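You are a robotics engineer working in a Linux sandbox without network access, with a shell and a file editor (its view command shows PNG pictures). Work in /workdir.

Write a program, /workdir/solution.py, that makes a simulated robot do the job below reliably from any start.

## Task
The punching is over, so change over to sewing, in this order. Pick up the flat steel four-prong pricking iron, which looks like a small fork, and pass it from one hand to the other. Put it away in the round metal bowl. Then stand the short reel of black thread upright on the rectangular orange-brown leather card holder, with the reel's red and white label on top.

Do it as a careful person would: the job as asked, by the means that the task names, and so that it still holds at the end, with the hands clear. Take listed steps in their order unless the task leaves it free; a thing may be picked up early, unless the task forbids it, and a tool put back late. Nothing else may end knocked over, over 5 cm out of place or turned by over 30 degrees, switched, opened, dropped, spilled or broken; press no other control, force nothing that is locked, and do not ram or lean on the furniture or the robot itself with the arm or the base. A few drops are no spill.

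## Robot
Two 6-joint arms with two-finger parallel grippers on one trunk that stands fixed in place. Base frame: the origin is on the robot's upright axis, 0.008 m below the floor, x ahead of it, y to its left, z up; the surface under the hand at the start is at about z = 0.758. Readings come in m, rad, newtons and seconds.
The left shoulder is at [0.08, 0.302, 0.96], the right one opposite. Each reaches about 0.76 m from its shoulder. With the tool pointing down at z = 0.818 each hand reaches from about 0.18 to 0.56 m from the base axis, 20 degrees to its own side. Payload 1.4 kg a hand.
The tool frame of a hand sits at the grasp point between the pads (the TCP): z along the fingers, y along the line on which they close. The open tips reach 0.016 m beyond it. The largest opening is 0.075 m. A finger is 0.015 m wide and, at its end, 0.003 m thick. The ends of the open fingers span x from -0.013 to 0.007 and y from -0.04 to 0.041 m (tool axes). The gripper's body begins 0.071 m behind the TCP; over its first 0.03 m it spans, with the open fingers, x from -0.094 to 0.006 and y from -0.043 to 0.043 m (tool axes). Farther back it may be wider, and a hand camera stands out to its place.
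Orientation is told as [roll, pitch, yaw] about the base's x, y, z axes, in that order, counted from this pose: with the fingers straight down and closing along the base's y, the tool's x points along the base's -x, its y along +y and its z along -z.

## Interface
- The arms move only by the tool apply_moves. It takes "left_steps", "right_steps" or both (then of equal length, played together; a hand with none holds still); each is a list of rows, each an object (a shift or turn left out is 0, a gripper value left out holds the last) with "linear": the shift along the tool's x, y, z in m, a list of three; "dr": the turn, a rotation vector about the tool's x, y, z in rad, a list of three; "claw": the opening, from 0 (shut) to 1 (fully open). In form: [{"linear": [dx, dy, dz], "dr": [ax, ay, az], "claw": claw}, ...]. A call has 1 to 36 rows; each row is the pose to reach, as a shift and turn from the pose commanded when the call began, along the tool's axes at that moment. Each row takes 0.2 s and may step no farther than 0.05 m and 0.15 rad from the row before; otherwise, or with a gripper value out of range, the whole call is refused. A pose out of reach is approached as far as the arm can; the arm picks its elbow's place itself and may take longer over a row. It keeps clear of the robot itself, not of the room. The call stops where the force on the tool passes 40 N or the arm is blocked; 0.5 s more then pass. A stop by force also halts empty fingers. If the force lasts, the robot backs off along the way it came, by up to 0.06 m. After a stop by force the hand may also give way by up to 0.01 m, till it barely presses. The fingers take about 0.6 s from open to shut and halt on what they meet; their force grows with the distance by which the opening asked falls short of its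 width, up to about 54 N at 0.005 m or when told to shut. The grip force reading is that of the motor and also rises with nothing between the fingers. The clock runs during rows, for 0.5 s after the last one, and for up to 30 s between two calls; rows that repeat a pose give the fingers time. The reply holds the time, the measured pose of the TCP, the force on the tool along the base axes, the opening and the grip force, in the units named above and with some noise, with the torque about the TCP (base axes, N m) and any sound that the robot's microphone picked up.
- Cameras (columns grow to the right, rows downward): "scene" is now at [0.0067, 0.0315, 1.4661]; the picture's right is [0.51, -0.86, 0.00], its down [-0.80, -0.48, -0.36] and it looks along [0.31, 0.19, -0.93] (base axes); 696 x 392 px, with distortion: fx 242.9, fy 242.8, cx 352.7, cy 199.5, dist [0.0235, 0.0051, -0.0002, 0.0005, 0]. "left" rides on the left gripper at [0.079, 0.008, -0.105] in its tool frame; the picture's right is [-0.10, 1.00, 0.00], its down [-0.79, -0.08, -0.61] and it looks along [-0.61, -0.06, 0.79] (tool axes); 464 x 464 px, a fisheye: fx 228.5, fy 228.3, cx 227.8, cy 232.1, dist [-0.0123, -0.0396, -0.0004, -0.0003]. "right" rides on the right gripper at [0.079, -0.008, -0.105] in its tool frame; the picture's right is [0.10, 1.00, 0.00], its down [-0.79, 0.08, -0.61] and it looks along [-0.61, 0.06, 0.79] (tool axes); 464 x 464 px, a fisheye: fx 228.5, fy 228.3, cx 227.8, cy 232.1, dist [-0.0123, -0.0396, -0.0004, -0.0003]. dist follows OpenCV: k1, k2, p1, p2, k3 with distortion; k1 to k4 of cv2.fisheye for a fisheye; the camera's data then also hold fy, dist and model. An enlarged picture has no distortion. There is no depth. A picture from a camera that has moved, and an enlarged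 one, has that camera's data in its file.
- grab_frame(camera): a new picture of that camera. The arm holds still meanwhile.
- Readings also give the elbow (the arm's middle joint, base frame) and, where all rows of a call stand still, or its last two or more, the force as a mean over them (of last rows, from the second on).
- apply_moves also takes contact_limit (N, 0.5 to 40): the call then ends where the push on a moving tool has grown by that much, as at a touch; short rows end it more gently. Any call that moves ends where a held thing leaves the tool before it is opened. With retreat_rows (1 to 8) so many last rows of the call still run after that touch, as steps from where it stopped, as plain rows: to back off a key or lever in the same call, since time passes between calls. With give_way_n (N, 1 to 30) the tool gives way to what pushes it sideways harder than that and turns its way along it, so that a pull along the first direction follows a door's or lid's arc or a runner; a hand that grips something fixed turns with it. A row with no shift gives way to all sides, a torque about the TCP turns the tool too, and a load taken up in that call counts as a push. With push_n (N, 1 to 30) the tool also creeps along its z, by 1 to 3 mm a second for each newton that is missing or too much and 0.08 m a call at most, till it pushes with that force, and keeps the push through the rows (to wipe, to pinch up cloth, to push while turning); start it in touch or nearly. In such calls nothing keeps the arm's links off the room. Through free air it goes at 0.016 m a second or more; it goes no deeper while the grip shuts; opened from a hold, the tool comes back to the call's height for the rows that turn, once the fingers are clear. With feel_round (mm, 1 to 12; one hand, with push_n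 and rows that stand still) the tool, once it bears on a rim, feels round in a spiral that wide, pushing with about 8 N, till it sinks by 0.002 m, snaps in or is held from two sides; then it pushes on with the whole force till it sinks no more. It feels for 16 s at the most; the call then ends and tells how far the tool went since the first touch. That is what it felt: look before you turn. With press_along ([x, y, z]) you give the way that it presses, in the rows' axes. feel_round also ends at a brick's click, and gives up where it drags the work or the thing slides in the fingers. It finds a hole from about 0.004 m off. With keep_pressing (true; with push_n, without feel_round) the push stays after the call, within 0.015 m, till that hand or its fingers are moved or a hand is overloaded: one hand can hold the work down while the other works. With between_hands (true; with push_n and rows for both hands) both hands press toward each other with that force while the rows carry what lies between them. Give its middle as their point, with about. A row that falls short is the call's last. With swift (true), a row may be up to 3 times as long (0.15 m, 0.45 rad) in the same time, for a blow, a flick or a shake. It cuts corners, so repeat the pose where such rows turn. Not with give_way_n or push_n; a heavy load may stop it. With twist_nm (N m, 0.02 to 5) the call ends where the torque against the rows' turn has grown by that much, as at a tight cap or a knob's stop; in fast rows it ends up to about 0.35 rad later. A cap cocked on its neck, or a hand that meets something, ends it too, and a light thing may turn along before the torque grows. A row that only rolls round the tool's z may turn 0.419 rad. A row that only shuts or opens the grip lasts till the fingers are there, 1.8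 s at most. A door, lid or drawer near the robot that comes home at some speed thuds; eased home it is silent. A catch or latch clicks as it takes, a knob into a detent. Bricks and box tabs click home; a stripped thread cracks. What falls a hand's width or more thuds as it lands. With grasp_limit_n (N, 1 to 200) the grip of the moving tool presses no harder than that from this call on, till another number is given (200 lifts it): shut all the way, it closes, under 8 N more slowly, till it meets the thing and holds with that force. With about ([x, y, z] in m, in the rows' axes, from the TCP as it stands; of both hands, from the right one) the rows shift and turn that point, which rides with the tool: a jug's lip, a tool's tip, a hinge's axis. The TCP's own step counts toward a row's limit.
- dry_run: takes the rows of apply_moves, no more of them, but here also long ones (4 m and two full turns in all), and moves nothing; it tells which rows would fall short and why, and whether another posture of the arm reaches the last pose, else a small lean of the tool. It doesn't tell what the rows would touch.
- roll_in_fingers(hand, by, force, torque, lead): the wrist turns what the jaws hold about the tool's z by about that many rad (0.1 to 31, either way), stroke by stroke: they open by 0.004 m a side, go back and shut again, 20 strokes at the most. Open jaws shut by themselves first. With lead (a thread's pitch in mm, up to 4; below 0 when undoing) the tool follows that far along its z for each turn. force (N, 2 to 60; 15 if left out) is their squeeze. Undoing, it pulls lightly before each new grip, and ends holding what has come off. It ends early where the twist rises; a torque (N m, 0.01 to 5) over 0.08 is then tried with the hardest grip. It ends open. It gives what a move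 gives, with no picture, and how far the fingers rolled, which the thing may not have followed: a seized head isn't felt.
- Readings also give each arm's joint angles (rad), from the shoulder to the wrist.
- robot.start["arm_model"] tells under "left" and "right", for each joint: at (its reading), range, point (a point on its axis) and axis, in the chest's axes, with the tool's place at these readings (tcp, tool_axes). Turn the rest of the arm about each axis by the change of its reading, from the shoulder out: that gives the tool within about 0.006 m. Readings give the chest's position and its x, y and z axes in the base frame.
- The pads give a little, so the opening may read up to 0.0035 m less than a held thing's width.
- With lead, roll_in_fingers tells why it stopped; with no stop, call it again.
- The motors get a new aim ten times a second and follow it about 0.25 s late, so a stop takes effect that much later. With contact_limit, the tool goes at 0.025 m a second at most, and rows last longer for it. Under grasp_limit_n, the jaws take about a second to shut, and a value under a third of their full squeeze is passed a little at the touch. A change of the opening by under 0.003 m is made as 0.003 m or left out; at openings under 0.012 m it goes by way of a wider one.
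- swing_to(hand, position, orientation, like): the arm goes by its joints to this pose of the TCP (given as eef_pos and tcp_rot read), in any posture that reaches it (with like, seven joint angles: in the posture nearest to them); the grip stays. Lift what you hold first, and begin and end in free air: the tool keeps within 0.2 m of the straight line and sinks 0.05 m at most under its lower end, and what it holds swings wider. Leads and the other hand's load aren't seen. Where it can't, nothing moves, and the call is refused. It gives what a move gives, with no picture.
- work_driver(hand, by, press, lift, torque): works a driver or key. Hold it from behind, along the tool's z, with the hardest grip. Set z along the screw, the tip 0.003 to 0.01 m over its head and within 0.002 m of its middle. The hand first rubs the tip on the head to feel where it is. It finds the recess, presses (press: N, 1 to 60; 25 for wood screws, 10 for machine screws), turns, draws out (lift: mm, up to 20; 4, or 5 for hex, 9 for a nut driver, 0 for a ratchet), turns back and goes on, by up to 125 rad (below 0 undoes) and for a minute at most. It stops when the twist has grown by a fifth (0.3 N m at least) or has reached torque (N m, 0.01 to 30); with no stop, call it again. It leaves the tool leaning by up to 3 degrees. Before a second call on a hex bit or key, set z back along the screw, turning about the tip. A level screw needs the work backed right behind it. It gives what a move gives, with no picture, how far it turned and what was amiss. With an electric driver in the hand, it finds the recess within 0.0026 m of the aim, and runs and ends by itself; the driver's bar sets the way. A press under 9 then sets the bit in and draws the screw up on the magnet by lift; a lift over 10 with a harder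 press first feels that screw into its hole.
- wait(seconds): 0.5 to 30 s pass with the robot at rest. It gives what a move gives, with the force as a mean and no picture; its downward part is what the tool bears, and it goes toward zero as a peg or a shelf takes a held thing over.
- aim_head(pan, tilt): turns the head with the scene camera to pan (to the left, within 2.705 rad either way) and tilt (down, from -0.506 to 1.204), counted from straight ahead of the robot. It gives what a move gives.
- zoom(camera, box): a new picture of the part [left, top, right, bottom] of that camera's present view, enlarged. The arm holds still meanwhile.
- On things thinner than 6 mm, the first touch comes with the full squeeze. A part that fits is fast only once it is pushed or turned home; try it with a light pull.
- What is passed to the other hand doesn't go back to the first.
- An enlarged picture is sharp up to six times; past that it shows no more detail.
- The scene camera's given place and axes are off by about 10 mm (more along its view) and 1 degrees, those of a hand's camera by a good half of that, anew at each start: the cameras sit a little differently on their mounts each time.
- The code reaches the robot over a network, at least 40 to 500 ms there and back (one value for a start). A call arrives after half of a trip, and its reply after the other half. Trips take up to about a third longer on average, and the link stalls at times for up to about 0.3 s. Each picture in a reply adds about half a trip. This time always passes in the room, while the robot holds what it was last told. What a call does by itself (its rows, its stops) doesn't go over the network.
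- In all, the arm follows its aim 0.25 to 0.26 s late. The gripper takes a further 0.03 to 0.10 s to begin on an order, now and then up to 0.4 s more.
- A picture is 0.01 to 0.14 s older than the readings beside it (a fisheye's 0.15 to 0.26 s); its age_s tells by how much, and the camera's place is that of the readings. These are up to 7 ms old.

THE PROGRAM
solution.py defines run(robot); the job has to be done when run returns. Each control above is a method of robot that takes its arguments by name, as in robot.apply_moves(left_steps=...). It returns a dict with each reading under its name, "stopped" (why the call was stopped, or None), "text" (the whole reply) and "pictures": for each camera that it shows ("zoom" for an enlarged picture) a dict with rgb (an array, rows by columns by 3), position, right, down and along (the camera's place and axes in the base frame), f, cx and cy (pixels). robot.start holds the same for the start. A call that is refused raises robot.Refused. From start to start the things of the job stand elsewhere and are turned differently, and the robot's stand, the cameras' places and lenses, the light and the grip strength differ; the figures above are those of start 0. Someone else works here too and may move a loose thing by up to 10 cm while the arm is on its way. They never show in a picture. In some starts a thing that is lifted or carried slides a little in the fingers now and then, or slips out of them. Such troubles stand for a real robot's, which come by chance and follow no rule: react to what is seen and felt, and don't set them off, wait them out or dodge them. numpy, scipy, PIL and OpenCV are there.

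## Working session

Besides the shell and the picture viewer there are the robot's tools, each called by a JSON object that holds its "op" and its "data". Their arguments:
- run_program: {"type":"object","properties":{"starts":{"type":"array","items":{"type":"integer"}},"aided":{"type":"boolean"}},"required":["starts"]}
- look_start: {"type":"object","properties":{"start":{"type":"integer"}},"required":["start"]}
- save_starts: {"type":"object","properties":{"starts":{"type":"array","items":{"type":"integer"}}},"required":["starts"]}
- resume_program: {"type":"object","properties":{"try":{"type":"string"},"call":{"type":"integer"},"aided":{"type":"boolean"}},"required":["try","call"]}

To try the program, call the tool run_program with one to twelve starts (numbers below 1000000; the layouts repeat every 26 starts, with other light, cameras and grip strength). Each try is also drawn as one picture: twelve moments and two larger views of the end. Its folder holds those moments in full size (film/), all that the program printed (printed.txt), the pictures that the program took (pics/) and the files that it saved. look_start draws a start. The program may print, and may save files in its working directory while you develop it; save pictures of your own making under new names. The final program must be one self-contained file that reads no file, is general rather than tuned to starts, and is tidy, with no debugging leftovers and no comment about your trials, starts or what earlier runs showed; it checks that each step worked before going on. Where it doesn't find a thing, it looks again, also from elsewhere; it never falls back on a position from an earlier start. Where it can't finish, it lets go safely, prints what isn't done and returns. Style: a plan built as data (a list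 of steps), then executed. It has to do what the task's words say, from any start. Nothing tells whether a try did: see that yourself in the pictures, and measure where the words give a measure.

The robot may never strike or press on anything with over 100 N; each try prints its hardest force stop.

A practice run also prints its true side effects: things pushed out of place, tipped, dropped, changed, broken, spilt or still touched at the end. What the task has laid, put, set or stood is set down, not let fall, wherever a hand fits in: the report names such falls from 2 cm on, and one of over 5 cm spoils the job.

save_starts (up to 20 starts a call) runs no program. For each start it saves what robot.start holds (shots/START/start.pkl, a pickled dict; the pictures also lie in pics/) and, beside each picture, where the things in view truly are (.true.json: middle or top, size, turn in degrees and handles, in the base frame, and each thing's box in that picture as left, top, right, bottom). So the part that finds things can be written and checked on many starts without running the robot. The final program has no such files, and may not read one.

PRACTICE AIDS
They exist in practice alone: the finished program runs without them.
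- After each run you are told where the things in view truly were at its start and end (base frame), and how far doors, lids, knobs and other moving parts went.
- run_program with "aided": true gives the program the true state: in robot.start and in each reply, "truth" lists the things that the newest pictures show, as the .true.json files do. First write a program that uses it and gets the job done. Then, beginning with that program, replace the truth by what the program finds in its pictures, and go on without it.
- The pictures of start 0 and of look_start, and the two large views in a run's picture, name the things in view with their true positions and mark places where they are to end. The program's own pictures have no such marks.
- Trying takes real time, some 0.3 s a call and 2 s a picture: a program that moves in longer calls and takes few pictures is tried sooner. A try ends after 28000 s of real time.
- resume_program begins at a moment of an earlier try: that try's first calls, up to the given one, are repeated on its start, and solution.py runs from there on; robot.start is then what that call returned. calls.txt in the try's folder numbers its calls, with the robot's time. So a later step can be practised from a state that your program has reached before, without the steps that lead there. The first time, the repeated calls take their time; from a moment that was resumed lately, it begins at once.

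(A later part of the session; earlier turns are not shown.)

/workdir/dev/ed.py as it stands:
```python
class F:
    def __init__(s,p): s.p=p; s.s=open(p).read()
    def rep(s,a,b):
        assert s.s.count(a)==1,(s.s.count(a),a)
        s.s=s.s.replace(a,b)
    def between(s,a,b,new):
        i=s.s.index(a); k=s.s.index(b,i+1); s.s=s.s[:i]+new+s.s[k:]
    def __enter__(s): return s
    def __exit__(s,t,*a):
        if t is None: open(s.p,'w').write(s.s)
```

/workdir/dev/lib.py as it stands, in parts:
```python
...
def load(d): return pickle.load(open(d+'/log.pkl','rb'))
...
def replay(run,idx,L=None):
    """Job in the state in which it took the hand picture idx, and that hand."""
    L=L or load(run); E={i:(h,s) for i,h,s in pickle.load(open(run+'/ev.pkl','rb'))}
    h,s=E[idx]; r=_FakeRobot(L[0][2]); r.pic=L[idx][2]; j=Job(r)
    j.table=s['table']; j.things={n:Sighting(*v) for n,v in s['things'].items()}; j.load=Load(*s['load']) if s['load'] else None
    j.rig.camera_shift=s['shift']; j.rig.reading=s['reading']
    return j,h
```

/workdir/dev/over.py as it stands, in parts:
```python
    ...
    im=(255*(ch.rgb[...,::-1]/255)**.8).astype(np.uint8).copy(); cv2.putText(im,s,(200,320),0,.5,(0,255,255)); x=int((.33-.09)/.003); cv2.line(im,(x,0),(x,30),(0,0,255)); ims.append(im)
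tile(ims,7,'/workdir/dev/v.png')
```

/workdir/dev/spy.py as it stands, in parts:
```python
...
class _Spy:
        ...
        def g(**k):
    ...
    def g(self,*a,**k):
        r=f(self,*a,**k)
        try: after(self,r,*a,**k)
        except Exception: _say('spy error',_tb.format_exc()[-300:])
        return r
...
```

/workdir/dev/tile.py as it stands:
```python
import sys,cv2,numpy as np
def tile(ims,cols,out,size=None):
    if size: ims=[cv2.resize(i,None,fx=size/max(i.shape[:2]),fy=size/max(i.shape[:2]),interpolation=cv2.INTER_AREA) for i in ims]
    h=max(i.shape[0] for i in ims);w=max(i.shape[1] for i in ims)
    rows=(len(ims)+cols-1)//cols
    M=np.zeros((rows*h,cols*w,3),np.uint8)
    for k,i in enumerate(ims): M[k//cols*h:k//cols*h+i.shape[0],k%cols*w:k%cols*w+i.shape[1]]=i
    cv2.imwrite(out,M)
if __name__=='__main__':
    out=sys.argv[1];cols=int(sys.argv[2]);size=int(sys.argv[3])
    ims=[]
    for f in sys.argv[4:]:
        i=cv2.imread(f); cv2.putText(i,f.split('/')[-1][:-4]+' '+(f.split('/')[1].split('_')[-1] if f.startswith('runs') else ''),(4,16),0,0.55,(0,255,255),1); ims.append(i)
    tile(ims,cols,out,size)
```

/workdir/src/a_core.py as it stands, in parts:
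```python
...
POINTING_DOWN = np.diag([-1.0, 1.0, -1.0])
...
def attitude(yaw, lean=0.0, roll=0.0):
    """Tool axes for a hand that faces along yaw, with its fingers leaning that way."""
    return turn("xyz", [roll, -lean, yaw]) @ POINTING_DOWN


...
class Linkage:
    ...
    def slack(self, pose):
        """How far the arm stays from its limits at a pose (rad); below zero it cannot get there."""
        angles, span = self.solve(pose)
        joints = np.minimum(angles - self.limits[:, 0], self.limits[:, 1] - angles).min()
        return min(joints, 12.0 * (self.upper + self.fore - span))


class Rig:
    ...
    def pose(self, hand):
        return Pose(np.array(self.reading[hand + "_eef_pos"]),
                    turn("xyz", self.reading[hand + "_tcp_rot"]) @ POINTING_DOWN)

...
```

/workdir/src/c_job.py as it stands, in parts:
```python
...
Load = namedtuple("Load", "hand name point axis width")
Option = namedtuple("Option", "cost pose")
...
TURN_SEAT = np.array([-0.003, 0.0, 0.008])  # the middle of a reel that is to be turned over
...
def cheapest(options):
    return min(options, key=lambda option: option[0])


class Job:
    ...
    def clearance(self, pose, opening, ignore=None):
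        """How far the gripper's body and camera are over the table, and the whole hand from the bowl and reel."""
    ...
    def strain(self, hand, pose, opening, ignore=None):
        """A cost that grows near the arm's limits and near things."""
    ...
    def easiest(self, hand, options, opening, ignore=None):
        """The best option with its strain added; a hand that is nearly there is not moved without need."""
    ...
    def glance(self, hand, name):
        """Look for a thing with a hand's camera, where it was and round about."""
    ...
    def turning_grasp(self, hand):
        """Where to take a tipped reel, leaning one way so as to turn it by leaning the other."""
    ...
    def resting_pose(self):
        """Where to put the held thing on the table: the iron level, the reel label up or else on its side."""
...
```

```bash
cd /workdir && sed -n 421,900p src/c_job.py; cat dev/build.sh; cat dev/tip.py; ls dev
```

```text
        goal = self.close_in(hand, "bowl", self.bowl_pose, (0.06, 0.03, 0.012))
        rig.move({hand: goal}, pace=0.5)
        self.check_load()
        rig.grip(hand, BOWL_OPENING)
        self.load = None
        self.rise(hand, 0.11)

    def iron_in_bowl(self):
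        """Look into the bowl with the taker's camera, if need be from several sides."""
        hand = self.taker
        self.rig.grip(hand, FULL_OPENING)
        for aside, lean in ((0.0, 0.2), (0.5, 0.1), (-0.5, 0.4)):
            rim = self.things["bowl"].point
            pose = Pose(rim, attitude(self.rig.arms[hand].bearing(rim) + aside, lean))
            self.travel(hand, self.above(hand, pose, HOVER))
            view = self.hand_view(hand)
            seen = find_bowl(view, rim, 0.2)
            self.things["bowl"] = seen or self.things["bowl"]
            if seen and bar_in_bowl(view, seen.point) > 0.16:
                return True
        return False

    def check_iron(self):
        self.stowed = self.iron_in_bowl()
        if not self.stowed:
            raise Setback("the iron is not in the bowl")

    # ---- the reel

    def reel_pose(self, hand, top, lean, seat=PAD_SEAT):
        """The best way round to have the middle of an upright reel's top at a point."""
        ahead = self.rig.arms[hand].bearing(top)
        options = [Option(0.5 * abs(aside), placing(seat, top, attitude(ahead + aside, lean)))
                   for aside in np.arange(-1.2, 1.21, 0.15)]
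        return self.easiest(hand, options, REEL_OPENING, "reel")

    def holder_pose(self, hand, lean, seat=PAD_SEAT):
        """Where to stand the reel: in the holder's middle, or a little short of it at the end of the reach."""
        middle, options = self.things["holder"].point + REEL_HEIGHT * UP, []
        for short in (0.0, 0.006, 0.012):
            top = middle - short * heading(self.rig.arms[hand].bearing(middle))
            cost, pose = self.reel_pose(hand, top, lean, seat)
            options.append(Option(cost + 80 * short, pose))
        return cheapest(options)

    def find_reel_and_holder(self):
        self.survey(["reel", "holder"])

    def reel_tipped(self):
        return self.things["reel"].axis[2] < 0.5

    def lift_reel(self, hand, plan, heights):
        rig = self.rig
        rig.grip(hand, REEL_OPENING)
        rig.approach(hand, self.close_in(hand, "reel", plan, heights))
        pose, reel = rig.pose(hand), self.things["reel"]
        width = rig.grip(hand, 0.0, grasp_limit_n=30)
        if not 0.022 < width < 0.038:
            raise Setback("the fingers have missed the reel")
        label = reel.point + REEL_HEIGHT / 2 * (reel.axis - UP)
        self.load = Load(hand, "reel", (label - pose.p) @ pose.R * IN_JAWS, reel.axis @ pose.R, width)
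        self.rise(hand)

    def turning_grasp(self, hand):
        """Where to take a tipped reel, leaning one way so as to turn it by leaning the other."""
        reel, options = self.things["reel"], []
        middle, inverted = reel.point - REEL_HEIGHT / 2 * UP, reel.axis[2] < -0.5
        yaw = self.rig.arms[hand].bearing(middle) if inverted else yaw_of(-reel.axis)
        for lean in np.arange(-0.55, 0.8, 0.05):
            options.append(Option(4 * (0.75 - lean), placing(TURN_SEAT, middle, attitude(yaw, lean))))
            options.append(Option(4 * (0.55 + lean), placing(TURN_SEAT, middle, attitude(yaw + np.pi, lean))))
        return self.easiest(hand, options, REEL_OPENING, "reel")

    def turn_reel(self):
        if not self.load:
            hand = min(HANDS, key=lambda hand: self.turning_grasp(hand).cost)
            self.lift_reel(hand, lambda: self.turning_grasp(hand), (HOVER, 0.04))
        self.let_go()

    def check_upright(self):
        self.find_reel_and_holder()
        if self.reel_tipped():
            raise Setback("the reel's label is not on top")

    def pick_reel(self):
        _, hand, lean = min((self.reel_pose(hand, self.things["reel"].point, lean).cost + 2 * abs(lean - 0.4)
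                             + min(self.holder_pose(hand, lean).cost, UNFIT / 2), hand, lean)
                            for hand in HANDS for lean in np.arange(0.1, 0.85, 0.06))

        def grasp():
            if self.reel_tipped():
                raise Setback("the reel has fallen over")
            return self.reel_pose(hand, self.things["reel"].point, lean)

        self.lift_reel(hand, grasp, (HOVER, 0.035, 0.01))

    def look_at_reel(self):
        """See where the reel's label is in the fingers."""
        self.check_load()
        load, pose = self.load, self.rig.pose(self.load.hand)
        seen = find_reel(self.rig.picture(load.hand), carried(pose, load.point), 0.05)
        if seen:
            self.load = load._replace(point=(seen.point - pose.p) @ pose.R * IN_JAWS)

    def set_down(self):
        """Lower the held thing until it rests, let go and lift the hand off."""
        rig, load = self.rig, self.load
        if not rig.lower_to_touch(load.hand, self.table - 0.01):
            raise Setback(f"the {load.name} does not come to rest")
        self.check_load()
        rig.grip(load.hand, load.width + 0.03)
        self.load = None
        self.rise(load.hand, 0.11)

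    def stand_reel(self):
        hand, lean, seat = self.load.hand, np.arcsin(-self.load.axis[0]), self.load.point
        try:
            goal = self.close_in(hand, "holder", lambda: self.holder_pose(hand, lean, seat), (0.06, 0.035, 0.018))
        except OutOfReach:
            self.let_go()
            raise
        self.rig.approach(hand, raised(goal, 0.01))
        self.set_down()

    def check_reel(self):
        self.check_upright()
        holder = self.things["holder"]
        offset = (self.things["reel"].point - holder.point) @ np.column_stack([holder.axis, np.cross(UP, holder.axis)])
        if (np.abs(offset) > HOLDER_HALF - REEL_RADIUS).any():
            raise Setback("the reel does not stand well within the holder")

    # ---- after a setback

    def recover(self):
        """Find out whether anything is still held, and open the empty hands and draw them back."""
        self.rig.settle()
        if self.load and self.rig.opening(self.load.hand) < 0.4 * self.load.width:
            self.load = None
        for hand in self.empty_hands():
            if self.rig.pose(hand).p[2] < self.table + 0.15:
                self.rig.grip(hand, self.rig.opening(hand) + 0.02)
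                self.back_out(hand)
        self.park()

    def resting_pose(self):
        """Where to put the held thing on the table: the iron level, the reel label up or else on its side."""
        load, points, options = self.load, self.load_points(), []
        asides = (0.0, -0.8, 0.8) if load.name == "iron" else (-1.6, 1.6)
        for (cost, spot), aside, lean in itertools.product(self.free_spots()[:20], asides, np.arange(-0.6, 0.9, 0.05)):
            R = attitude(self.rig.arms[load.hand].bearing(spot) + aside, lean)
            tilt = np.arccos(np.clip(R[2] @ load.axis, -1, 1))
            askew = abs(tilt - np.pi / 2) if load.name == "iron" else min(tilt, 0.55 + abs(tilt - np.pi / 2))
            pose = placing(points.mean(axis=0), spot + np.ptp(points @ R[2]) / 2 * UP, R)
            options.append(Option(3 * cost + 0.2 * abs(aside) + 12 * askew, pose))
        return self.easiest(load.hand, options, load.width + 0.03, load.name).pose

    def let_go(self):
        """Set down whatever is held on a free place."""
        if self.load:
            hand, goal = self.load.hand, self.resting_pose()
            self.travel(hand, self.above(hand, goal, HOVER))
            self.rig.approach(hand, self.above(hand, goal, 0.03), within=0.005)
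            self.set_down()
        self.park()


# ---------------------------------------------------------------- the plan

# do and check raise Setback. needed: whether the step has anything left to do. back: steps to repeat after a setback.
Step = namedtuple("Step", "aim do check needed back", defaults=(lambda job: None, lambda job: True, 0))
PLAN = [
    Step("calibrate the hands' cameras", Job.calibrate_cameras),
    Step("find the things", Job.find_things, needed=lambda job: not job.load),
    Step("pick up the pricking iron", Job.pick_iron, Job.look_at_iron, lambda job: not (job.load or job.stowed), 1),
    Step("pass the iron to the other hand", Job.pass_iron, Job.check_load, lambda job: not job.taker, 2),
    Step("put the iron in the bowl", Job.stow_iron, Job.check_iron, lambda job: not job.stowed, 3),
    Step("find the reel and the card holder again", Job.find_reel_and_holder, needed=lambda job: not job.load),
    Step("turn the reel label up", Job.turn_reel, Job.check_upright, Job.reel_tipped, 1),
    Step("pick up the reel", Job.pick_reel, Job.look_at_reel, lambda job: not job.load, 2),
    Step("stand the reel on the card holder", Job.stand_reel, Job.check_reel, back=3),
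]
TRIES = 8


def run(robot):
    job, index, setbacks, shaken = Job(robot), 0, Counter(), False
    while index < len(PLAN):
        step = PLAN[index]
        try:
            if shaken:
                job.recover()
            shaken = False
            if step.needed(job):
                step.do(job)
                step.check(job)
            index += 1
        except (Setback, robot.Refused) as trouble:
            print(f"Trying to {step.aim}: {trouble}.")
            setbacks[index] += 1
            if setbacks[index] == TRIES:
                break
            index -= 0 if shaken else step.back
            shaken = True
    if index < len(PLAN):
        try:
            job.recover()
            job.let_go()
        except (Setback, robot.Refused) as trouble:
            print(f"Trying to let go: {trouble}.")
        print("Not done: " + "; ".join(step.aim for step in PLAN[index:]) + ".")
#!/bin/bash
# build.sh [python line appended to the practice build]
cd /workdir && cat src/*.py dev/spy.py > solution.py && echo "$1" >> solution.py && python3 -c "import ast;ast.parse(open('solution.py').read())"
def tip_reel(j):
    top=j.things['reel'].point
    hand=min(HANDS,key=lambda h:j.reel_pose(h,top,.7).cost)
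    j.lift_reel(hand,lambda:j.reel_pose(hand,j.things['reel'].point,.7),(HOVER,.035))
    for _ in range(400):
        spot=np.array([_RNG.uniform(.33,.55),_RNG.uniform(-.2,.2),j.table]); R=attitude(_RNG.uniform(-3,3),-.5)
        g=Pose(spot+.03*UP,R)
        if j.crowding(spot)<.1 and j.strain(hand,g,.066,'reel')<2 and j.strain(hand,raised(g,.06),.066,'reel')<2: break
    j.travel(hand,raised(g,.07)); j.set_down(); j.park()
PLAN=PLAN[:2]+[Step('tip',_step(tip_reel))]+PLAN[5:]
base0.py
bowlmove.py
build.sh
cache
cache.py
cal.py
crop.py
e1.py
e2.py
e3.py
e4.py
ed.py
feas.py
fing.py
geo_try.py
irontest.py
ironview.py
lib.py
lying.pkl
m0.png
m1.png
m2.png
mont.py
over.pkl
over.py
s0.png
s1.png
show.py
spy.py
summ.py
tile.py
tip.py
turns.py
v.png
v1.png
x.py
```

```bash
cd /workdir && cat dev/spy.py; cat dev/turns.py; ls runs | tail -12; python3 dev/turns.py 6 runs/014_start60 runs/014_start61 runs/014_start62 2>&1 | head -60
```

```text
# ======== practice-only logging wrapper
import pickle as _pk, traceback as _tb
_N={'four-prong pricking iron':'iron','thread reel':'reel','metal bowl':'bowl','leather card holder':'holder'}
_T={}; _OUT=[]; _EV=[]
def _say(*a): _OUT.append('[%d] '%(len(SPY.log)-1)+' '.join(str(x) for x in a))
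def _mm(v): return (np.asarray(v)*1e3).round(1).tolist()
INJECT=[]; _NOW=[None]; _RNG=np.random.default_rng()
def _inject(f,k):
    j=_J[0] if _J else None
    if INJECT and j and j.load and INJECT[0]==_NOW[0] and len(k.get(j.load.hand+'_steps',[]))>=9 and 'push_n' not in k:
        INJECT.pop(0); key=j.load.hand+'_steps'; rows=k[key]; m=int(_RNG.integers(2,len(rows)-2))
        rows=rows[:m]+[dict(r,claw=(j.load.width+0.008)/FULL_OPENING) for r in rows[m:m+3]]
        f(**{key:rows}); o=dict(f(**{key:[{'claw':0.0}]*3})); o['stopped']='practice drop'; return o
    return f(**k)
class _Spy:
    def __init__(s,r):
        s._r=r; s.start=r.start; s.Refused=r.Refused; s.log=[('start',{},r.start)]
    def __getattr__(s,n):
        f=getattr(s._r,n)
        def g(**k):
            try: o=_inject(f,k) if n=='apply_moves' else f(**k)
            except s.Refused as e: _say('REFUSED',n,e); raise
            s.log.append((n,k,o))
            t=o.get('truth') or []
            if o.get('pictures'):
                for x in (t['things'] if isinstance(t,dict) else t):
                    if 'centre' in x and x['name'] in _N: _T[_N[x['name']]]=dict(x,at=len(s.log)-1)
            if o.get('stopped'): _say('STOPPED',o['stopped'])
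            ex=[l for l in o['text'].split('\n') if not l.startswith(('left_','right_','time','chest','head','left joints','right joints','taken','stopped','stops so')) and 'of its own' not in l]
            if ex: _say('TEXT',ex)
            return o
        return g
def _top(n): return np.array([*_T[n]['centre'][:2],_T[n]['foot_top_z'][1]])
def _wrap(cls,name,after):
    if not hasattr(cls,name): return
    f=getattr(cls,name)
    def g(self,*a,**k):
        r=f(self,*a,**k)
        try: after(self,r,*a,**k)
        except Exception: _say('spy error',_tb.format_exc()[-300:])
        return r
    setattr(cls,name,g)
def _gl(j,r,hand,name,*a,**k):
    p=j.rig.pose(hand)
    _say('glance',hand,name,'MISS' if r is None else ('at',_mm(r.point),'ax',round(np.degrees(yaw_of(r.axis))),round(r.axis[2]),'local',_mm((r.point-p.p)@p.R),'score',round(float(r.score),2)),('err',_mm(r.point-_top(name))) if r is not None and name in _T else '')
def _probe(j,tag,hand):
    j.hand_view(hand); _state(j,tag)
def _state(j,tag):
    l=j.load; n=l.name if l else 'iron'; s=''
    if l:
        p=j.rig.pose(l.hand); a=p.R@l.axis
        s=('believe',_mm(p.p+p.R@l.point),round(np.degrees(np.arctan2(a[1],a[0]))),round(np.degrees(np.arcsin(a[2]))),'local',_mm(l.point))
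    _say(tag,'w',[j.rig.opening(h) for h in HANDS],s,('true',n,_T[n]['centre'],_T[n]['yaw'],_T[n]['tilt'],_T[n]['foot_top_z'],_T[n]['at']) if n in _T else '')
Job.probe=_probe
_wrap(Job,'glance',_gl)
_J=[]
_wrap(Job,'__init__',lambda j,r,*a:_J.append(j))
_wrap(Job,'look_at_iron',lambda j,r:_state(j,'load'));_wrap(Job,'look_at_reel',lambda j,r:_state(j,'load'))
_wrap(Job,'straddle',lambda j,r,t,*a:_say('offset',_mm(r@j.rig.pose(t).R),'seat',_mm((carried(j.rig.pose(j.load.hand),j.offered_point())+r-j.rig.pose(t).p)@j.rig.pose(t).R),'giver',_mm(j.rig.pose(j.load.hand).p)))
_fh=find_held_iron
def find_held_iron(*a,**k):
    r=_fh(*a,**k); _say('  held','MISS' if r is None else (_mm(r.point),round(r.score,2))); return r
_ff=find_fingers
def find_fingers(*a,**k):
    r=_ff(*a,**k); _say('  fingers',_mm(a[4]@r)); return r
_bb=bar_in_bowl
def bar_in_bowl(*a,**k):
    r=_bb(*a,**k); _say('  bar',round(r,2)); return r
_wrap(Rig,'picture',lambda g,r,hand:_ev(_J[0],hand))
_ev=(lambda j,hand:_EV.append((len(SPY.log)-1,hand,dict(table=j.table,things={n:tuple(s) for n,s in j.things.items()},load=tuple(j.load) if j.load else None,shift=dict(j.rig.camera_shift),reading={k:v for k,v in j.rig.reading.items() if k!='pictures'}))))
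_wrap(Job,'survey',lambda j,r,names,*a,**k:_say('survey',{n:(_mm(j.things[n].point-(_top(n) if n in _T else 0)),round(float(j.things[n].score),2)) for n in names},'TRUE',{n:(_T[n]['centre'],_T[n]['yaw'],_T[n]['tilt']) for n in names if n in _T and n in('iron','reel')}))
_wrap(Rig,'lower_to_touch',lambda g,r,hand,*a,**k:_say('touch',r,_mm(g.pose(hand).p),g.reading[hand+'_force']))
_wrap(Rig,'grip',lambda g,r,hand,w,**k:_say('grip',hand,w,'->',r,g.reading[hand+'_finger_force']) if w==0 else None)
_wrap(Rig,'approach',lambda g,r,hand,goal,*a,**k:_say('  approach off',_mm(g.pose(hand).p-goal.p)) if np.linalg.norm(g.pose(hand).p-goal.p)>0.004 else None)
def _step(f):
    def g(j):
        _say('==',f.__name__,j.rig.reading['time']); _NOW[0]=f.__name__
        try: f(j)
        except Setback as e: _say('SETBACK',e); raise
        finally:
            if f.__name__=='calibrate_cameras': _say({h:_mm(j.rig.camera_shift[h]) for h in HANDS})
            elif j.load and f.__name__=='pass_iron': _state(j,'  end')
    return g
if 'PLAN' in globals(): PLAN=[s._replace(do=_step(s.do)) for s in PLAN]
_run=run
def run(robot):
    global SPY
    SPY=_Spy(robot)
    try: _run(SPY)
    except Exception: print(_tb.format_exc()); raise
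    finally:
        _pk.dump(SPY.log,open('log.pkl','wb')); _pk.dump(_EV,open('ev.pkl','wb')); open('trace.txt','w').write('\n'.join(_OUT).replace("'",'')+'\n')
exec(open('/workdir/dev/lib.py').read())
eul=lambda R:np.degrees(Rotation.from_matrix(R@POINTING_DOWN).as_euler('xyz')).round().astype(int).tolist()
for r in sys.argv[2:]:
    L=load('/workdir/runs/'+r); T={}; print(r); n=0; pend=False
    for i,(nm,k,o) in enumerate(L):
        if o.get('pictures') and o.get('truth'):
            T.update(things(o['truth']))
            if pend and nm=='zoom': print(' => tilt',T['reel']['tilt']); pend=False
        if nm=='apply_moves':
            for h in HANDS:
                rows=k.get(h+'_steps')
                if rows and 'claw' in rows[0] and i>8:
                    c=rows[0]['claw']; p=pose_of(o,h)
                    if c==0:
                        n+=1
                        if n>int(sys.argv[1]): break
                        print(' ',i,'grasp',h[0],eul(p.R)[1:],o[h+'_width'],((np.array(T['reel']['centre'])-p.p)*1e3).round().tolist(),end='')
                    elif .65<c<.87: print(' | release',i,eul(p.R)[1:],(p.p*1e3).round().tolist(),end=''); pend=True
        if n>int(sys.argv[1]): break
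013_start57
013_start58
013_start59
013_start66
014_start58
014_start60
014_start61
014_start62
014_start63
014_start64
014_start65
014_start66
Traceback (most recent call last):
  File "/workdir/dev/turns.py", line 4, in <module>
    L=load('/workdir/runs/'+r); T={}; print(r); n=0; pend=False
  File "<string>", line 16, in load
FileNotFoundError: [Errno 2] No such file or directory: '/workdir/runs/runs/014_start60/log.pkl'
```

```bash
cd /workdir && python3 dev/turns.py 5 014_start58 014_start60 014_start61 014_start62 014_start63 014_start64 014_start65 014_start66 2>&1 | head -70; cat dev/lib.py
```

```text
014_start58
  24 grasp l [-40, -43] 0.0324 [3.0, 1.0, -13.0] | release 35 [31, 97] [546.0, 69.0, 781.0] => tilt 90
  52 grasp l [-38, -80] 0.0324 [1.0, 1.0, -3.0]  73 grasp l [-38, -72] 0.0324 [-3.0, 2.0, -3.0] | release 84 [36, -138] [355.0, 2.0, 774.0] => tilt 0
  103 grasp r [-23, 44] 0.0321 [-1.0, -4.0, -12.0] | release 119 [-23, 26] [466.0, -100.0, 779.0] => tilt 0
014_start60
  19 grasp r [-40, 46] 0.0324 [2.0, -5.0, -16.0] | release 32 [31, -79] [441.0, -129.0, 772.0] => tilt 90
  49 grasp r [31, -82] 0.0316 [-2.0, 1.0, -3.0] | release 58 [32, -69] [425.0, -151.0, 764.0] => tilt 90
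  79 grasp r [32, -68] 0.032 [1.0, 1.0, -6.0] | release 88 [32, -70] [420.0, -151.0, 768.0] => tilt 90
  110 grasp r [32, -68] 0.0316 [0.0, 2.0, -6.0] | release 119 [32, -70] [421.0, -152.0, 767.0] => tilt 90
  140 grasp r [32, -71] 0.0316 [2.0, 2.0, -4.0] | release 149 [32, -69] [422.0, -151.0, 765.0] => tilt 90
014_start61
  19 grasp l [-40, -45] 0.0324 [-7.0, -7.0, -5.0] | release 31 [30, 69] [387.0, -34.0, 761.0] => tilt 90
  60 grasp r [17, 72] 0.0316 [3.0, -2.0, -3.0] | release 70 [17, 129] [391.0, -52.0, 763.0] => tilt 90
  93 grasp r [32, 132] 0.0316 [0.0, 0.0, -2.0] | release 102 [32, 129] [389.0, -49.0, 762.0] => tilt 90
  135 grasp r [32, 129] 0.0316 [2.0, -2.0, -4.0] | release 144 [32, 129] [388.0, -49.0, 764.0] => tilt 90
  167 grasp r [32, 129] 0.0316 [1.0, -0.0, -2.0] | release 177 [32, 129] [388.0, -51.0, 762.0] => tilt 90
014_start62
  26 grasp r [-40, 27] 0.0319 [-0.0, -4.0, -14.0] | release 38 [31, -98] [394.0, -106.0, 781.0] => tilt 90
  54 grasp r [-38, 81] 0.0323 [-0.0, -8.0, -4.0] | release 65 [36, 125] [388.0, -103.0, 765.0] => tilt 0
  84 grasp r [-41, 31] 0.0314 [-3.0, -11.0, -16.0] | release 102 [-42, 24] [613.0, -52.0, 784.0] => tilt 0
014_start63
  19 grasp l [-40, -53] 0.0324 [-0.0, -4.0, -11.0] | release 31 [30, -149] [371.0, -43.0, 767.0] => tilt 90
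  55 grasp l [31, -151] 0.032 [-1.0, -10.0, -2.0] | release 65 [33, -141] [362.0, -54.0, 766.0] => tilt 90
  91 grasp l [32, -140] 0.0317 [-2.0, -5.0, -4.0] | release 101 [32, -141] [360.0, -54.0, 766.0] => tilt 90
  123 grasp l [32, -143] 0.0319 [-1.0, -6.0, -4.0] | release 133 [32, -140] [361.0, -56.0, 766.0] => tilt 90
  154 grasp l [32, -140] 0.0319 [-1.0, -5.0, -7.0] | release 164 [32, -141] [359.0, -55.0, 766.0] => tilt 90
014_start64
  18 grasp r [-40, 64] 0.0325 [1.0, 4.0, -14.0] | release 31 [30, 163] [381.0, 43.0, 770.0] => tilt 90
  51 grasp r [31, 167] 0.032 [1.0, -1.0, -4.0] | release 61 [-41, 138] [392.0, 47.0, 773.0] => tilt 0
  80 grasp r [-41, 46] 0.0315 [-4.0, -2.0, -10.0] | release 96 [-41, 29] [609.0, -1.0, 770.0] => tilt 0
014_start65
  19 grasp r [-40, 39] 0.0318 [-7.0, -4.0, -16.0] | release 32 [30, 147] [498.0, -9.0, 772.0] => tilt 90
  50 grasp r [32, 149] 0.0322 [-1.0, -10.0, -11.0] | release 60 [33, 123] [479.0, -50.0, 770.0] => tilt 90
  88 grasp r [32, 123] 0.0317 [0.0, -6.0, -8.0] | release 97 [32, 122] [482.0, -47.0, 771.0] => tilt 90
  119 grasp r [28, 121] 0.0316 [1.0, -8.0, -5.0] | release 128 [30, 122] [487.0, -46.0, 772.0] => tilt 90
  155 grasp r [32, 127] 0.032 [1.0, -7.0, -10.0] | release 165 [32, 122] [480.0, -47.0, 771.0] => tilt 90
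014_start66
  20 grasp l [-40, -50] 0.0322 [7.0, 10.0, -19.0] | release 33 [32, 90] [403.0, 73.0, 781.0] => tilt 90
  49 grasp l [32, 91] 0.0326 [-1.0, 7.0, -15.0] | release 60 [32, 60] [390.0, 101.0, 778.0] => tilt 90
  82 grasp l [23, 60] 0.0322 [0.0, 8.0, -7.0] | release 91 [23, 61] [391.0, 101.0, 774.0] => tilt 90
  115 grasp l [9, 60] 0.0318 [1.0, 6.0, -3.0] | release 124 [9, 61] [385.0, 100.0, 771.0] => tilt 90
  147 grasp l [14, 60] 0.0318 [2.0, 6.0, -4.0] | release 156 [15, 61] [390.0, 99.0, 771.0] => tilt 90
import pickle,cv2,json,sys,glob,time,numpy as np
sys.path.insert(0,'/workdir/dev')
from tile import tile
for f in sorted(glob.glob('/workdir/src/*.py')): exec(compile(open(f).read(),f,'exec'))
np.set_printoptions(precision=1,suppress=True,linewidth=220)
def things(t):
    t=t['things'] if isinstance(t,dict) else t
    N={'four-prong pricking iron':'iron','thread reel':'reel','metal bowl':'bowl','leather card holder':'holder'}
    return {N[x['name']]:x for x in t if 'centre' in x and x['name'] in N}
def shot(s):
    d=pickle.load(open(f'/workdir/shots/{s}/start.pkl','rb')); th={}
    for c in ['scene','left','right']: th.update(things(json.load(open(f'/workdir/shots/{s}/pics/000_{c}.true.json'))))
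    return d,th
def top(x): return np.array([*x['centre'][:2],x['foot_top_z'][1]])
def pose_of(o,h): return Pose(np.array(o[h+'_eef_pos']),turn('xyz',o[h+'_tcp_rot'])@POINTING_DOWN)
def load(d): return pickle.load(open(d+'/log.pkl','rb'))
class _FakeRobot:
    def __init__(s,start): s.start=start; s.pic=None
    def grab_frame(s,camera): return s.pic
def replay(run,idx,L=None):
    """Job in the state in which it took the hand picture idx, and that hand."""
    L=L or load(run); E={i:(h,s) for i,h,s in pickle.load(open(run+'/ev.pkl','rb'))}
    h,s=E[idx]; r=_FakeRobot(L[0][2]); r.pic=L[idx][2]; j=Job(r)
    j.table=s['table']; j.things={n:Sighting(*v) for n,v in s['things'].items()}; j.load=Load(*s['load']) if s['load'] else None
    j.rig.camera_shift=s['shift']; j.rig.reading=s['reading']
    return j,h
```

```bash
cd /workdir && PYTHONPATH=dev python3 - <<'E'
from ed import F
with F('src/c_job.py') as f:
    f.rep('''            options.append(Option(3 * cost + 0.2 * abs(aside) + 12 * askew, pose))
        return self.easiest(load.hand, options, load.width + 0.03, load.name).pose
''','''            strain = self.strain(load.hand, pose, load.width + 0.03, load.name)
            options.append(Option(3 * cost + 0.2 * abs(aside) + 20 * askew + strain, pose))
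        return cheapest(options).pose
''')
E
cat > dev/x.py <<'E'
exec(open('/workdir/dev/lib.py').read())
eul=lambda R:np.degrees(Rotation.from_matrix(R@POINTING_DOWN).as_euler('xyz')).round().astype(int).tolist()
for s in (60,61,63,65,66):
    run=f'/workdir/runs/014_start{s}'; L=load(run); E=pickle.load(open(run+'/ev.pkl','rb'))
    idx=[i for i,h,_ in E if h!='scene' and i>36][0]
    j,h=replay(run,idx,L)
    for lean,sg in ((-.55,1),(-.3,1),(-.15,1),(.7,-1),(.4,-1),(.2,-1)):
        R=attitude(0,lean); ax=sg*np.array([1.,0,0])@R
        j.load=Load(h,'reel',TURN_SEAT+ax*.015,ax,.032)
        t=time.time(); p=j.resting_pose()
        print(s,h,lean,sg,eul(p.R),(p.p*1e3).round(),'tilt',round(np.degrees(np.arccos(p.R[2]@ax))),'clear',np.array(j.clearance(p,.062,'reel'))*1e3,round(time.time()-t,2))
E
python3 dev/x.py
```

```text
60 right -0.55 1 [0, -43, -36] [324. 104. 771.] tilt 16 clear [18.9 35.6] 0.25
60 right -0.3 1 [0, -43, -36] [324. 104. 773.] tilt 30 clear [21.4 38. ] 0.22
60 right -0.15 1 [0, 9, -36] [329. 101. 773.] tilt 90 clear [76.6 31.5] 0.23
60 right 0.7 -1 [0, 34, 148] [328. 101. 775.] tilt 16 clear [28.7 47.2] 0.23
60 right 0.4 -1 [0, -23, -36] [325. 103. 771.] tilt 90 clear [64.2 30.8] 0.23
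60 right 0.2 -1 [0, -11, -36] [326. 103. 772.] tilt 90 clear [87.7 30.7] 0.23
61 right -0.55 1 [0, -43, 144] [336.  46. 756.] tilt 16 clear [18.9 43.9] 0.24
61 right -0.3 1 [0, 17, -44] [330.   0. 759.] tilt 90 clear [60.8 85.6] 0.24
61 right -0.15 1 [0, 9, -44] [329.   1. 758.] tilt 90 clear [76.6 83.8] 0.24
61 right 0.7 -1 [0, 34, -44] [331.  -1. 760.] tilt 16 clear [28.7 91.1] 0.25
61 right 0.4 -1 [0, -23, -44] [326.   4. 756.] tilt 90 clear [64.2 84.2] 0.24
61 right 0.2 -1 [0, -11, -44] [327.   3. 757.] tilt 90 clear [87.7 82.9] 0.24
63 left -0.55 1 [0, -43, 39] [324. -55. 766.] tilt 16 clear [ 18.9 142.3] 0.22
63 left -0.3 1 [0, 17, -140] [330.   0. 769.] tilt 90 clear [60.8 78. ] 0.22
63 left -0.15 1 [0, 9, -140] [331.   1. 768.] tilt 90 clear [76.6 69.2] 0.23
63 left 0.7 -1 [0, 34, -140] [328.  -1. 770.] tilt 16 clear [ 28.7 100.6] 0.22
63 left 0.4 -1 [0, -23, 44] [326.  -4. 766.] tilt 90 clear [64.2 72.3] 0.22
63 left 0.2 -1 [0, -11, -140] [333.   3. 767.] tilt 90 clear [87.7 36.1] 0.22
65 right -0.55 1 [0, -43, 134] [395.  -6. 776.] tilt 16 clear [18.9 92. ] 0.21
65 right -0.3 1 [0, 17, -44] [330.   0. 778.] tilt 90 clear [60.8 75.7] 0.21
65 right -0.15 1 [0, 9, -44] [329.   1. 778.] tilt 90 clear [76.6 72. ] 0.21
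65 right 0.7 -1 [0, 34, -44] [331.  -1. 780.] tilt 16 clear [28.7 75. ] 0.21
65 right 0.4 -1 [0, -23, -44] [326.   4. 776.] tilt 90 clear [64.2 35.2] 0.21
65 right 0.2 -1 [0, -11, -44] [327.   3. 777.] tilt 90 clear [87.7 45.9] 0.22
66 left -0.55 1 [0, -43, 39] [324. -55. 781.] tilt 16 clear [ 18.9 131.9] 0.25
66 left -0.3 1 [0, 17, -140] [330.   0. 784.] tilt 90 clear [60.8 92.5] 0.24
66 left -0.15 1 [0, 9, -140] [331.   1. 784.] tilt 90 clear [76.6 81.9] 0.24
66 left 0.7 -1 [0, 34, -140] [328.  -1. 786.] tilt 16 clear [ 28.7 108.3] 0.24
66 left 0.4 -1 [0, -23, 44] [326.  -4. 782.] tilt 90 clear [64.2 72.9] 0.24
66 left 0.2 -1 [0, -11, -140] [333.   3. 783.] tilt 90 clear [87.7 51.6] 0.24
```

```bash
cd /workdir && dev/build.sh "$(cat dev/tip.py)"
```

```text
(no output)
```

{"op": "run_program", "data": {"starts": [60,61,63,65,66,67,68,69], "aided": true}}

```text
start 60: the program ran to its end; ended at 193 s after 107 calls; force stops 0; side effects: none; picture: runs/015_start60/film.png
truly, at the start (base frame, m): four-prong pricking iron middle [0.388, -0.044, 0.746], turned -29.0 degrees; metal bowl top [0.452, 0.173, 0.746], turned 78.0 degrees; thread reel middle [0.392, 0.037, 0.759], turned -106.0 degrees; leather card holder middle [0.563, -0.096, 0.746], turned -113.0 degrees; metal bowl middle [0.452, 0.173, 0.765], turned 78.0 degrees
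truly, at the end (base frame, m): four-prong pricking iron middle [0.388, -0.044, 0.746], turned -29.0 degrees; metal bowl top [0.452, 0.173, 0.746], turned 78.0 degrees; thread reel middle [0.566, -0.097, 0.762], turned 140.0 degrees; leather card holder middle [0.563, -0.096, 0.746], turned -113.0 degrees; metal bowl middle [0.452, 0.173, 0.765], turned 78.0 degrees; double-sided tape roll middle [0.645, 0.498, 0.753], turned -87.0 degrees

start 61: the program ran to its end; ended at 757 s after 394 calls; force stops 0; side effects: thread reel tipped; picture: runs/015_start61/film.png
truly, at the start (base frame, m): four-prong pricking iron middle [0.45, -0.223, 0.746], turned -175.0 degrees; metal bowl top [0.485, 0.162, 0.745], turned -123.0 degrees; thread reel middle [0.382, -0.042, 0.758], turned -122.0 degrees; leather card holder middle [0.559, -0.022, 0.745], turned -131.0 degrees; metal bowl middle [0.485, 0.162, 0.764], turned -123.0 degrees
truly, at the end (base frame, m): four-prong pricking iron middle [0.45, -0.223, 0.746], turned -175.0 degrees; metal bowl top [0.485, 0.162, 0.745], turned -123.0 degrees; thread reel middle [0.41, -0.105, 0.76], turned -13.0 degrees; leather card holder middle [0.559, -0.022, 0.745], turned -131.0 degrees; metal bowl middle [0.485, 0.162, 0.764], turned -123.0 degrees
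Trying to turn the reel label up: the hand does not come to rest over the reel.
Trying to turn the reel label up: the hand does not come to rest over the reel.
Trying to turn the reel label up: the hand does not come to rest over the reel.
Trying to turn the reel label up: the hand does not come to rest over the reel.
Trying to turn the reel label up: the hand does not come to rest over the reel.
Trying to turn the reel label up: the hand does not come to rest over the reel.
Trying to turn the reel label up: the hand does not come to rest over the reel.
Trying to turn the reel label up: the hand does not come to rest over the reel.
Not done: turn the reel label up; pick up the reel; stand the reel on the card holder.

start 63: the program ran to its end; ended at 205 s after 107 calls; force stops 0; side effects: none; picture: runs/015_start63/film.png
truly, at the start (base frame, m): four-prong pricking iron middle [0.486, -0.203, 0.748], turned 105.0 degrees; metal bowl top [0.456, 0.122, 0.747], turned -125.0 degrees; thread reel middle [0.379, -0.128, 0.761], turned -102.0 degrees; leather card holder middle [0.499, -0.083, 0.747], turned -29.0 degrees; metal bowl middle [0.456, 0.122, 0.766], turned -125.0 degrees
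truly, at the end (base frame, m): four-prong pricking iron middle [0.486, -0.203, 0.748], turned 105.0 degrees; metal bowl top [0.456, 0.122, 0.747], turned -125.0 degrees; thread reel middle [0.503, -0.079, 0.763], turned 3.0 degrees; leather card holder middle [0.5, -0.083, 0.747], turned -29.0 degrees; metal bowl middle [0.456, 0.122, 0.766], turned -125.0 degrees

start 65: the program ran to its end; ended at 192 s after 102 calls; force stops 0; side effects: none; picture: runs/015_start65/film.png
truly, at the start (base frame, m): four-prong pricking iron middle [0.332, -0.129, 0.752], turned 73.0 degrees; metal bowl top [0.339, 0.165, 0.751], turned 155.0 degrees; thread reel middle [0.429, 0.004, 0.764], turned 12.0 degrees; leather card holder middle [0.494, -0.2, 0.751], turned -176.0 degrees; metal bowl middle [0.339, 0.165, 0.77], turned 155.0 degrees
truly, at the end (base frame, m): four-prong pricking iron middle [0.332, -0.129, 0.752], turned 73.0 degrees; metal bowl top [0.339, 0.165, 0.751], turned 155.0 degrees; thread reel middle [0.495, -0.203, 0.767], turned 35.0 degrees; leather card holder middle [0.494, -0.2, 0.751], turned -176.0 degrees; metal bowl middle [0.339, 0.165, 0.77], turned 155.0 degrees

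start 66: the program ran to its end; ended at 405 s after 175 calls; force stops 0; side effects: none; picture: runs/015_start66/film.png
truly, at the start (base frame, m): four-prong pricking iron middle [0.452, -0.146, 0.752], turned 21.0 degrees; metal bowl top [0.509, 0.039, 0.752], turned 121.0 degrees; thread reel middle [0.372, -0.061, 0.765], turned 42.0 degrees; leather card holder middle [0.652, 0.03, 0.752], turned 159.0 degrees; metal bowl middle [0.509, 0.039, 0.771], turned 121.0 degrees
truly, at the end (base frame, m): four-prong pricking iron middle [0.452, -0.146, 0.752], turned 21.0 degrees; metal bowl top [0.509, 0.039, 0.752], turned 121.0 degrees; thread reel middle [0.649, 0.031, 0.768], turned 129.0 degrees; leather card holder middle [0.652, 0.03, 0.752], turned 160.0 degrees
Trying to turn the reel label up: the reel's label is not on top.

start 67: the program ran to its end; ended at 190 s after 105 calls; force stops 0; side effects: none; picture: runs/015_start67/film.png
truly, at the start (base frame, m): four-prong pricking iron middle [0.414, -0.176, 0.743], turned 5.0 degrees; metal bowl top [0.511, 0.037, 0.742], turned -131.0 degrees; thread reel middle [0.566, -0.109, 0.756], turned 42.0 degrees; leather card holder middle [0.588, -0.23, 0.742], turned 8.0 degrees; metal bowl middle [0.511, 0.037, 0.762], turned -131.0 degrees
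truly, at the end (base frame, m): four-prong pricking iron middle [0.414, -0.176, 0.743], turned 5.0 degrees; metal bowl top [0.511, 0.037, 0.742], turned -131.0 degrees; thread reel middle [0.589, -0.237, 0.759], turned 125.0 degrees; leather card holder middle [0.588, -0.23, 0.742], turned 8.0 degrees

start 68: the program ran to its end; ended at 183 s after 107 calls; force stops 0; side effects: none; picture: runs/015_start68/film.png
truly, at the start (base frame, m): four-prong pricking iron middle [0.398, -0.237, 0.757], turned -54.0 degrees; metal bowl top [0.443, 0.23, 0.756], turned -26.0 degrees; thread reel middle [0.383, -0.042, 0.77], turned 138.0 degrees; leather card holder middle [0.548, -0.012, 0.756], turned 39.0 degrees; metal bowl middle [0.443, 0.23, 0.775], turned -26.0 degrees
truly, at the end (base frame, m): four-prong pricking iron middle [0.398, -0.237, 0.757], turned -54.0 degrees; metal bowl top [0.443, 0.23, 0.756], turned -26.0 degrees; thread reel middle [0.55, -0.011, 0.772], turned -113.0 degrees; leather card holder middle [0.547, -0.012, 0.756], turned 39.0 degrees; metal bowl middle [0.443, 0.23, 0.775], turned -26.0 degrees; double-sided tape roll middle [0.653, 0.476, 0.763], turned -88.0 degrees

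start 69: the program ran to its end; ended at 198 s after 101 calls; force stops 0; side effects: none; picture: runs/015_start69/film.png
truly, at the start (base frame, m): four-prong pricking iron middle [0.408, -0.188, 0.746], turned -47.0 degrees; metal bowl top [0.419, 0.157, 0.745], turned -176.0 degrees; thread reel middle [0.522, 0.106, 0.758], turned -173.0 degrees; leather card holder middle [0.569, -0.021, 0.745], turned 167.0 degrees; metal bowl middle [0.419, 0.157, 0.764], turned -176.0 degrees
truly, at the end (base frame, m): four-prong pricking iron middle [0.408, -0.188, 0.746], turned -47.0 degrees; metal bowl top [0.419, 0.157, 0.745], turned -176.0 degrees; thread reel middle [0.568, -0.024, 0.761], turned 54.0 degrees; leather card holder middle [0.569, -0.021, 0.745], turned 167.0 degrees; metal bowl middle [0.419, 0.157, 0.764], turned -176.0 degrees
```

```bash
cd /workdir && sed -n 1,60p runs/015_start61/trace.txt | cut -c1-230; python3 dev/turns.py 6 015_start66
```

```text
[0] == calibrate_cameras 0.0
[4] {left: [-2.3, -1.0, 15.5], right: [-0.3, 0.3, 3.4]}
[4] == find_things 4.9
[9] survey {bowl: ([-27.8, -4.9, 11.0], 0.77), reel: ([-21.7, 1.9, 12.0], 1.0), holder: ([-32.5, 2.3, 12.0], 1.0), iron: ([-27.7, 9.5, 11.5], 0.99)} TRUE {reel: ([0.382, -0.042, 0.758], -122.0, 0), iron: ([0.45, -0.223, 0.746], -1
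[9] == tip_reel 11.0
[12] glance left reel (at, [382.0, -33.1, 765.6], ax, 0, 1, local, [46.4, 20.1, 85.5], score, 1.0) (err, [-0.0, 8.9, -7.4])
[16] glance left reel (at, [388.7, -36.3, 763.1], ax, 0, 1, local, [17.0, 1.8, 33.4], score, 1.0) (err, [6.7, 5.7, -9.9])
[21] grip left 0.0 -> 0.032 26.2
[32] touch True [416.4, -85.9, 762.6] [-3.0, 2.9, 4.8]
[36] == find_reel_and_holder 77.0
[40] survey {reel: ([-12.6, 1.6, -15.9], 0.9), holder: ([-17.2, 1.7, -9.9], 1.0)} TRUE {reel: ([0.41, -0.105, 0.76], -13.0, 90)}
[40] == turn_reel 78.3
[43] glance right reel (at, [411.5, -93.2, 770.5], ax, 77, 0, local, [21.5, -9.1, 65.8], score, 0.9) (err, [1.5, 11.8, -8.5])
[46] glance right reel (at, [411.1, -92.7, 768.5], ax, 77, 0, local, [12.7, 0.5, 33.1], score, 0.89) (err, [1.1, 12.3, -10.5])
[49] glance right reel MISS 
[51] glance right reel MISS 
[56] survey {reel: ([-15.3, 2.0, -10.5], 0.89)} TRUE {reel: ([0.41, -0.105, 0.76], -13.0, 90)}
[58] glance right reel (at, [411.5, -93.7, 770.8], ax, 77, 0, local, [25.2, -10.3, 71.3], score, 0.89) (err, [1.5, 11.3, -8.2])
[61] glance right reel (at, [411.4, -92.3, 767.9], ax, 74, 0, local, [10.4, -0.6, 34.3], score, 0.9) (err, [1.4, 12.7, -11.1])
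[64] glance right reel MISS 
[66] glance right reel MISS 
[71] survey {reel: ([-14.4, 2.0, -11.1], 0.89)} TRUE {reel: ([0.41, -0.105, 0.76], -13.0, 90)}
[73] glance right reel (at, [412.4, -91.7, 768.9], ax, 74, 0, local, [25.6, -9.4, 74.7], score, 0.89) (err, [2.4, 13.3, -10.1])
[76] glance right reel (at, [411.9, -94.6, 767.7], ax, 77, 0, local, [12.2, -1.3, 29.0], score, 0.91) (err, [1.9, 10.4, -11.3])
[76] SETBACK the hand does not come to rest over the reel
[80] == find_reel_and_holder 160.1
[84] survey {reel: ([-14.4, 2.0, -11.3], 0.9), holder: ([-20.5, 1.7, -5.3], 1.0)} TRUE {reel: ([0.41, -0.105, 0.76], -13.0, 90)}
[84] == turn_reel 161.4
[87] glance right reel (at, [412.3, -91.7, 768.8], ax, 77, 0, local, [23.5, -6.6, 73.8], score, 0.9) (err, [2.3, 13.3, -10.2])
[90] glance right reel (at, [411.5, -93.7, 768.2], ax, 74, 0, local, [10.4, -2.0, 29.2], score, 0.9) (err, [1.5, 11.3, -10.8])
[93] glance right reel MISS 
[95] glance right reel MISS 
[100] survey {reel: ([-15.3, 2.0, -10.8], 0.89)} TRUE {reel: ([0.41, -0.105, 0.76], -13.0, 90)}
[102] glance right reel (at, [411.5, -93.3, 769.9], ax, 77, 0, local, [26.6, -11.4, 71.8], score, 0.9) (err, [1.5, 11.7, -9.1])
[105] glance right reel (at, [411.0, -92.8, 768.0], ax, 77, 0, local, [12.4, 1.7, 32.0], score, 0.9) (err, [1.0, 12.2, -11.0])
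[108] glance right reel MISS 
[110] glance right reel MISS 
[115] survey {reel: ([-14.4, 2.0, -11.0], 0.89)} TRUE {reel: ([0.41, -0.105, 0.76], -13.0, 90)}
[117] glance right reel (at, [411.9, -92.1, 769.2], ax, 77, 0, local, [26.3, -9.2, 72.1], score, 0.89) (err, [1.9, 12.9, -9.8])
[121] glance right reel (at, [411.0, -94.1, 769.2], ax, 77, 0, local, [12.3, 1.6, 27.7], score, 0.89) (err, [1.0, 10.9, -9.8])
[121] SETBACK the hand does not come to rest over the reel
[125] == find_reel_and_holder 245.7
[129] survey {reel: ([-15.1, 2.1, -9.8], 0.89), holder: ([-21.7, 1.8, -3.8], 1.0)} TRUE {reel: ([0.41, -0.105, 0.76], -13.0, 90)}
[129] == turn_reel 247.0
[132] glance right reel (at, [411.6, -93.5, 770.2], ax, 77, 0, local, [23.2, -7.6, 72.4], score, 0.89) (err, [1.6, 11.5, -8.8])
[137] glance right reel (at, [411.0, -94.2, 769.1], ax, 77, 0, local, [11.6, 2.3, 28.8], score, 0.9) (err, [1.0, 10.8, -9.9])
[140] glance right reel MISS 
[142] glance right reel MISS 
[147] survey {reel: ([-15.1, 2.1, -9.9], 0.89)} TRUE {reel: ([0.41, -0.105, 0.76], -13.0, 90)}
[149] glance right reel (at, [411.6, -93.6, 770.0], ax, 77, 0, local, [29.2, -8.6, 72.5], score, 0.9) (err, [1.6, 11.4, -9.0])
[152] glance right reel (at, [411.3, -94.2, 769.5], ax, 77, 0, local, [11.3, -1.8, 30.0], score, 0.91) (err, [1.3, 10.8, -9.5])
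[155] glance right reel MISS 
[157] glance right reel MISS 
[162] survey {reel: ([-15.9, 2.4, -9.5], 0.9)} TRUE {reel: ([0.41, -0.105, 0.76], -13.0, 90)}
[164] glance right reel (at, [411.7, -93.4, 770.4], ax, 77, 0, local, [28.8, -8.0, 73.2], score, 0.9) (err, [1.7, 11.6, -8.6])
[167] glance right reel (at, [411.1, -93.0, 768.4], ax, 77, 0, local, [14.1, 2.2, 32.6], score, 0.9) (err, [1.1, 12.0, -10.6])
[167] SETBACK the hand does not come to rest over the reel
[171] == find_reel_and_holder 332.2
[175] survey {reel: ([-15.3, 2.0, -10.6], 0.89), holder: ([-21.1, 1.8, -4.6], 1.0)} TRUE {reel: ([0.41, -0.105, 0.76], -13.0, 90)}
[175] == turn_reel 333.5
015_start66
  29 grasp l [-40, -46] 0.0322 [4.0, 9.0, -21.0] | release 42 [29, 37] [420.0, 133.0, 776.0] => tilt 90
  68 grasp l [14, 40] 0.0322 [-1.0, 5.0, -4.0] | release 79 [15, -135] [390.0, 1.0, 772.0] => tilt 90
  109 grasp l [32, -134] 0.0318 [8.0, 12.0, 1.0] | release 119 [-44, 50] [388.0, -5.0, 773.0] => tilt 0
  149 grasp l [-47, -43] 0.0322 [5.0, 9.0, -20.0] | release 168 [-48, -61] [650.0, 25.0, 789.0] => tilt 0
```

```bash
cd /workdir && cat > dev/x.py <<'E'
exec(open('/workdir/dev/lib.py').read())
eul=lambda R:np.degrees(Rotation.from_matrix(R@POINTING_DOWN).as_euler('xyz')).round().astype(int).tolist()
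run=f'/workdir/runs/015_start61'; L=load(run); E=pickle.load(open(run+'/ev.pkl','rb'))
ims=[]
for idx in (43,46,49,51):
    j,h=replay(run,idx,L)
    now=j.rig.pose(h)
    g0=j.turning_grasp(h); r=j.glance(h,'reel'); g=j.turning_grasp(h)
    print(idx,'now',eul(now.R),(now.p*1e3).round(),'before',round(g0.cost,1),eul(g0.pose.R),(g0.pose.p*1e3).round(),'after',round(g.cost,1),eul(g.pose.R),(g.pose.p*1e3).round(), j.strain(h,g.pose,.066,'reel'), j.rig.arms[h].slack(g.pose))
    ims.append(L[idx][2]['pictures'][h]['rgb'])
cv2.imwrite('/workdir/dev/v.png',np.hstack(ims)[...,::-1])
E
python3 dev/x.py
```

```text
43 now [0, -37, 77] [ 397. -113.  836.] before 0.4 [0, -37, 77] [ 396. -110.  753.] after 4.6 [0, -32, 77] [ 410. -100.  761.] 0.0 1.051719409540313
46 now [0, -32, 78] [410. -99. 803.] before 4.0 [0, 14, 77] [411. -94. 764.] after 4.0 [0, 17, 77] [411. -93. 762.] 0.0 0.35105651281638606
49 now [-1, 16, 77] [414. -92. 852.] before 1.0 [0, 20, 77] [411. -93. 762.] after 1.0 [0, 20, 77] [411. -93. 762.] 0.15653513564664107 0.27484225754290637
51 now [0, 17, 77] [407. -96. 869.] before 1.0 [0, 20, 77] [411. -93. 762.] after 1.0 [0, 20, 77] [411. -93. 762.] 0.15653513564664107 0.27484225754290637
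```

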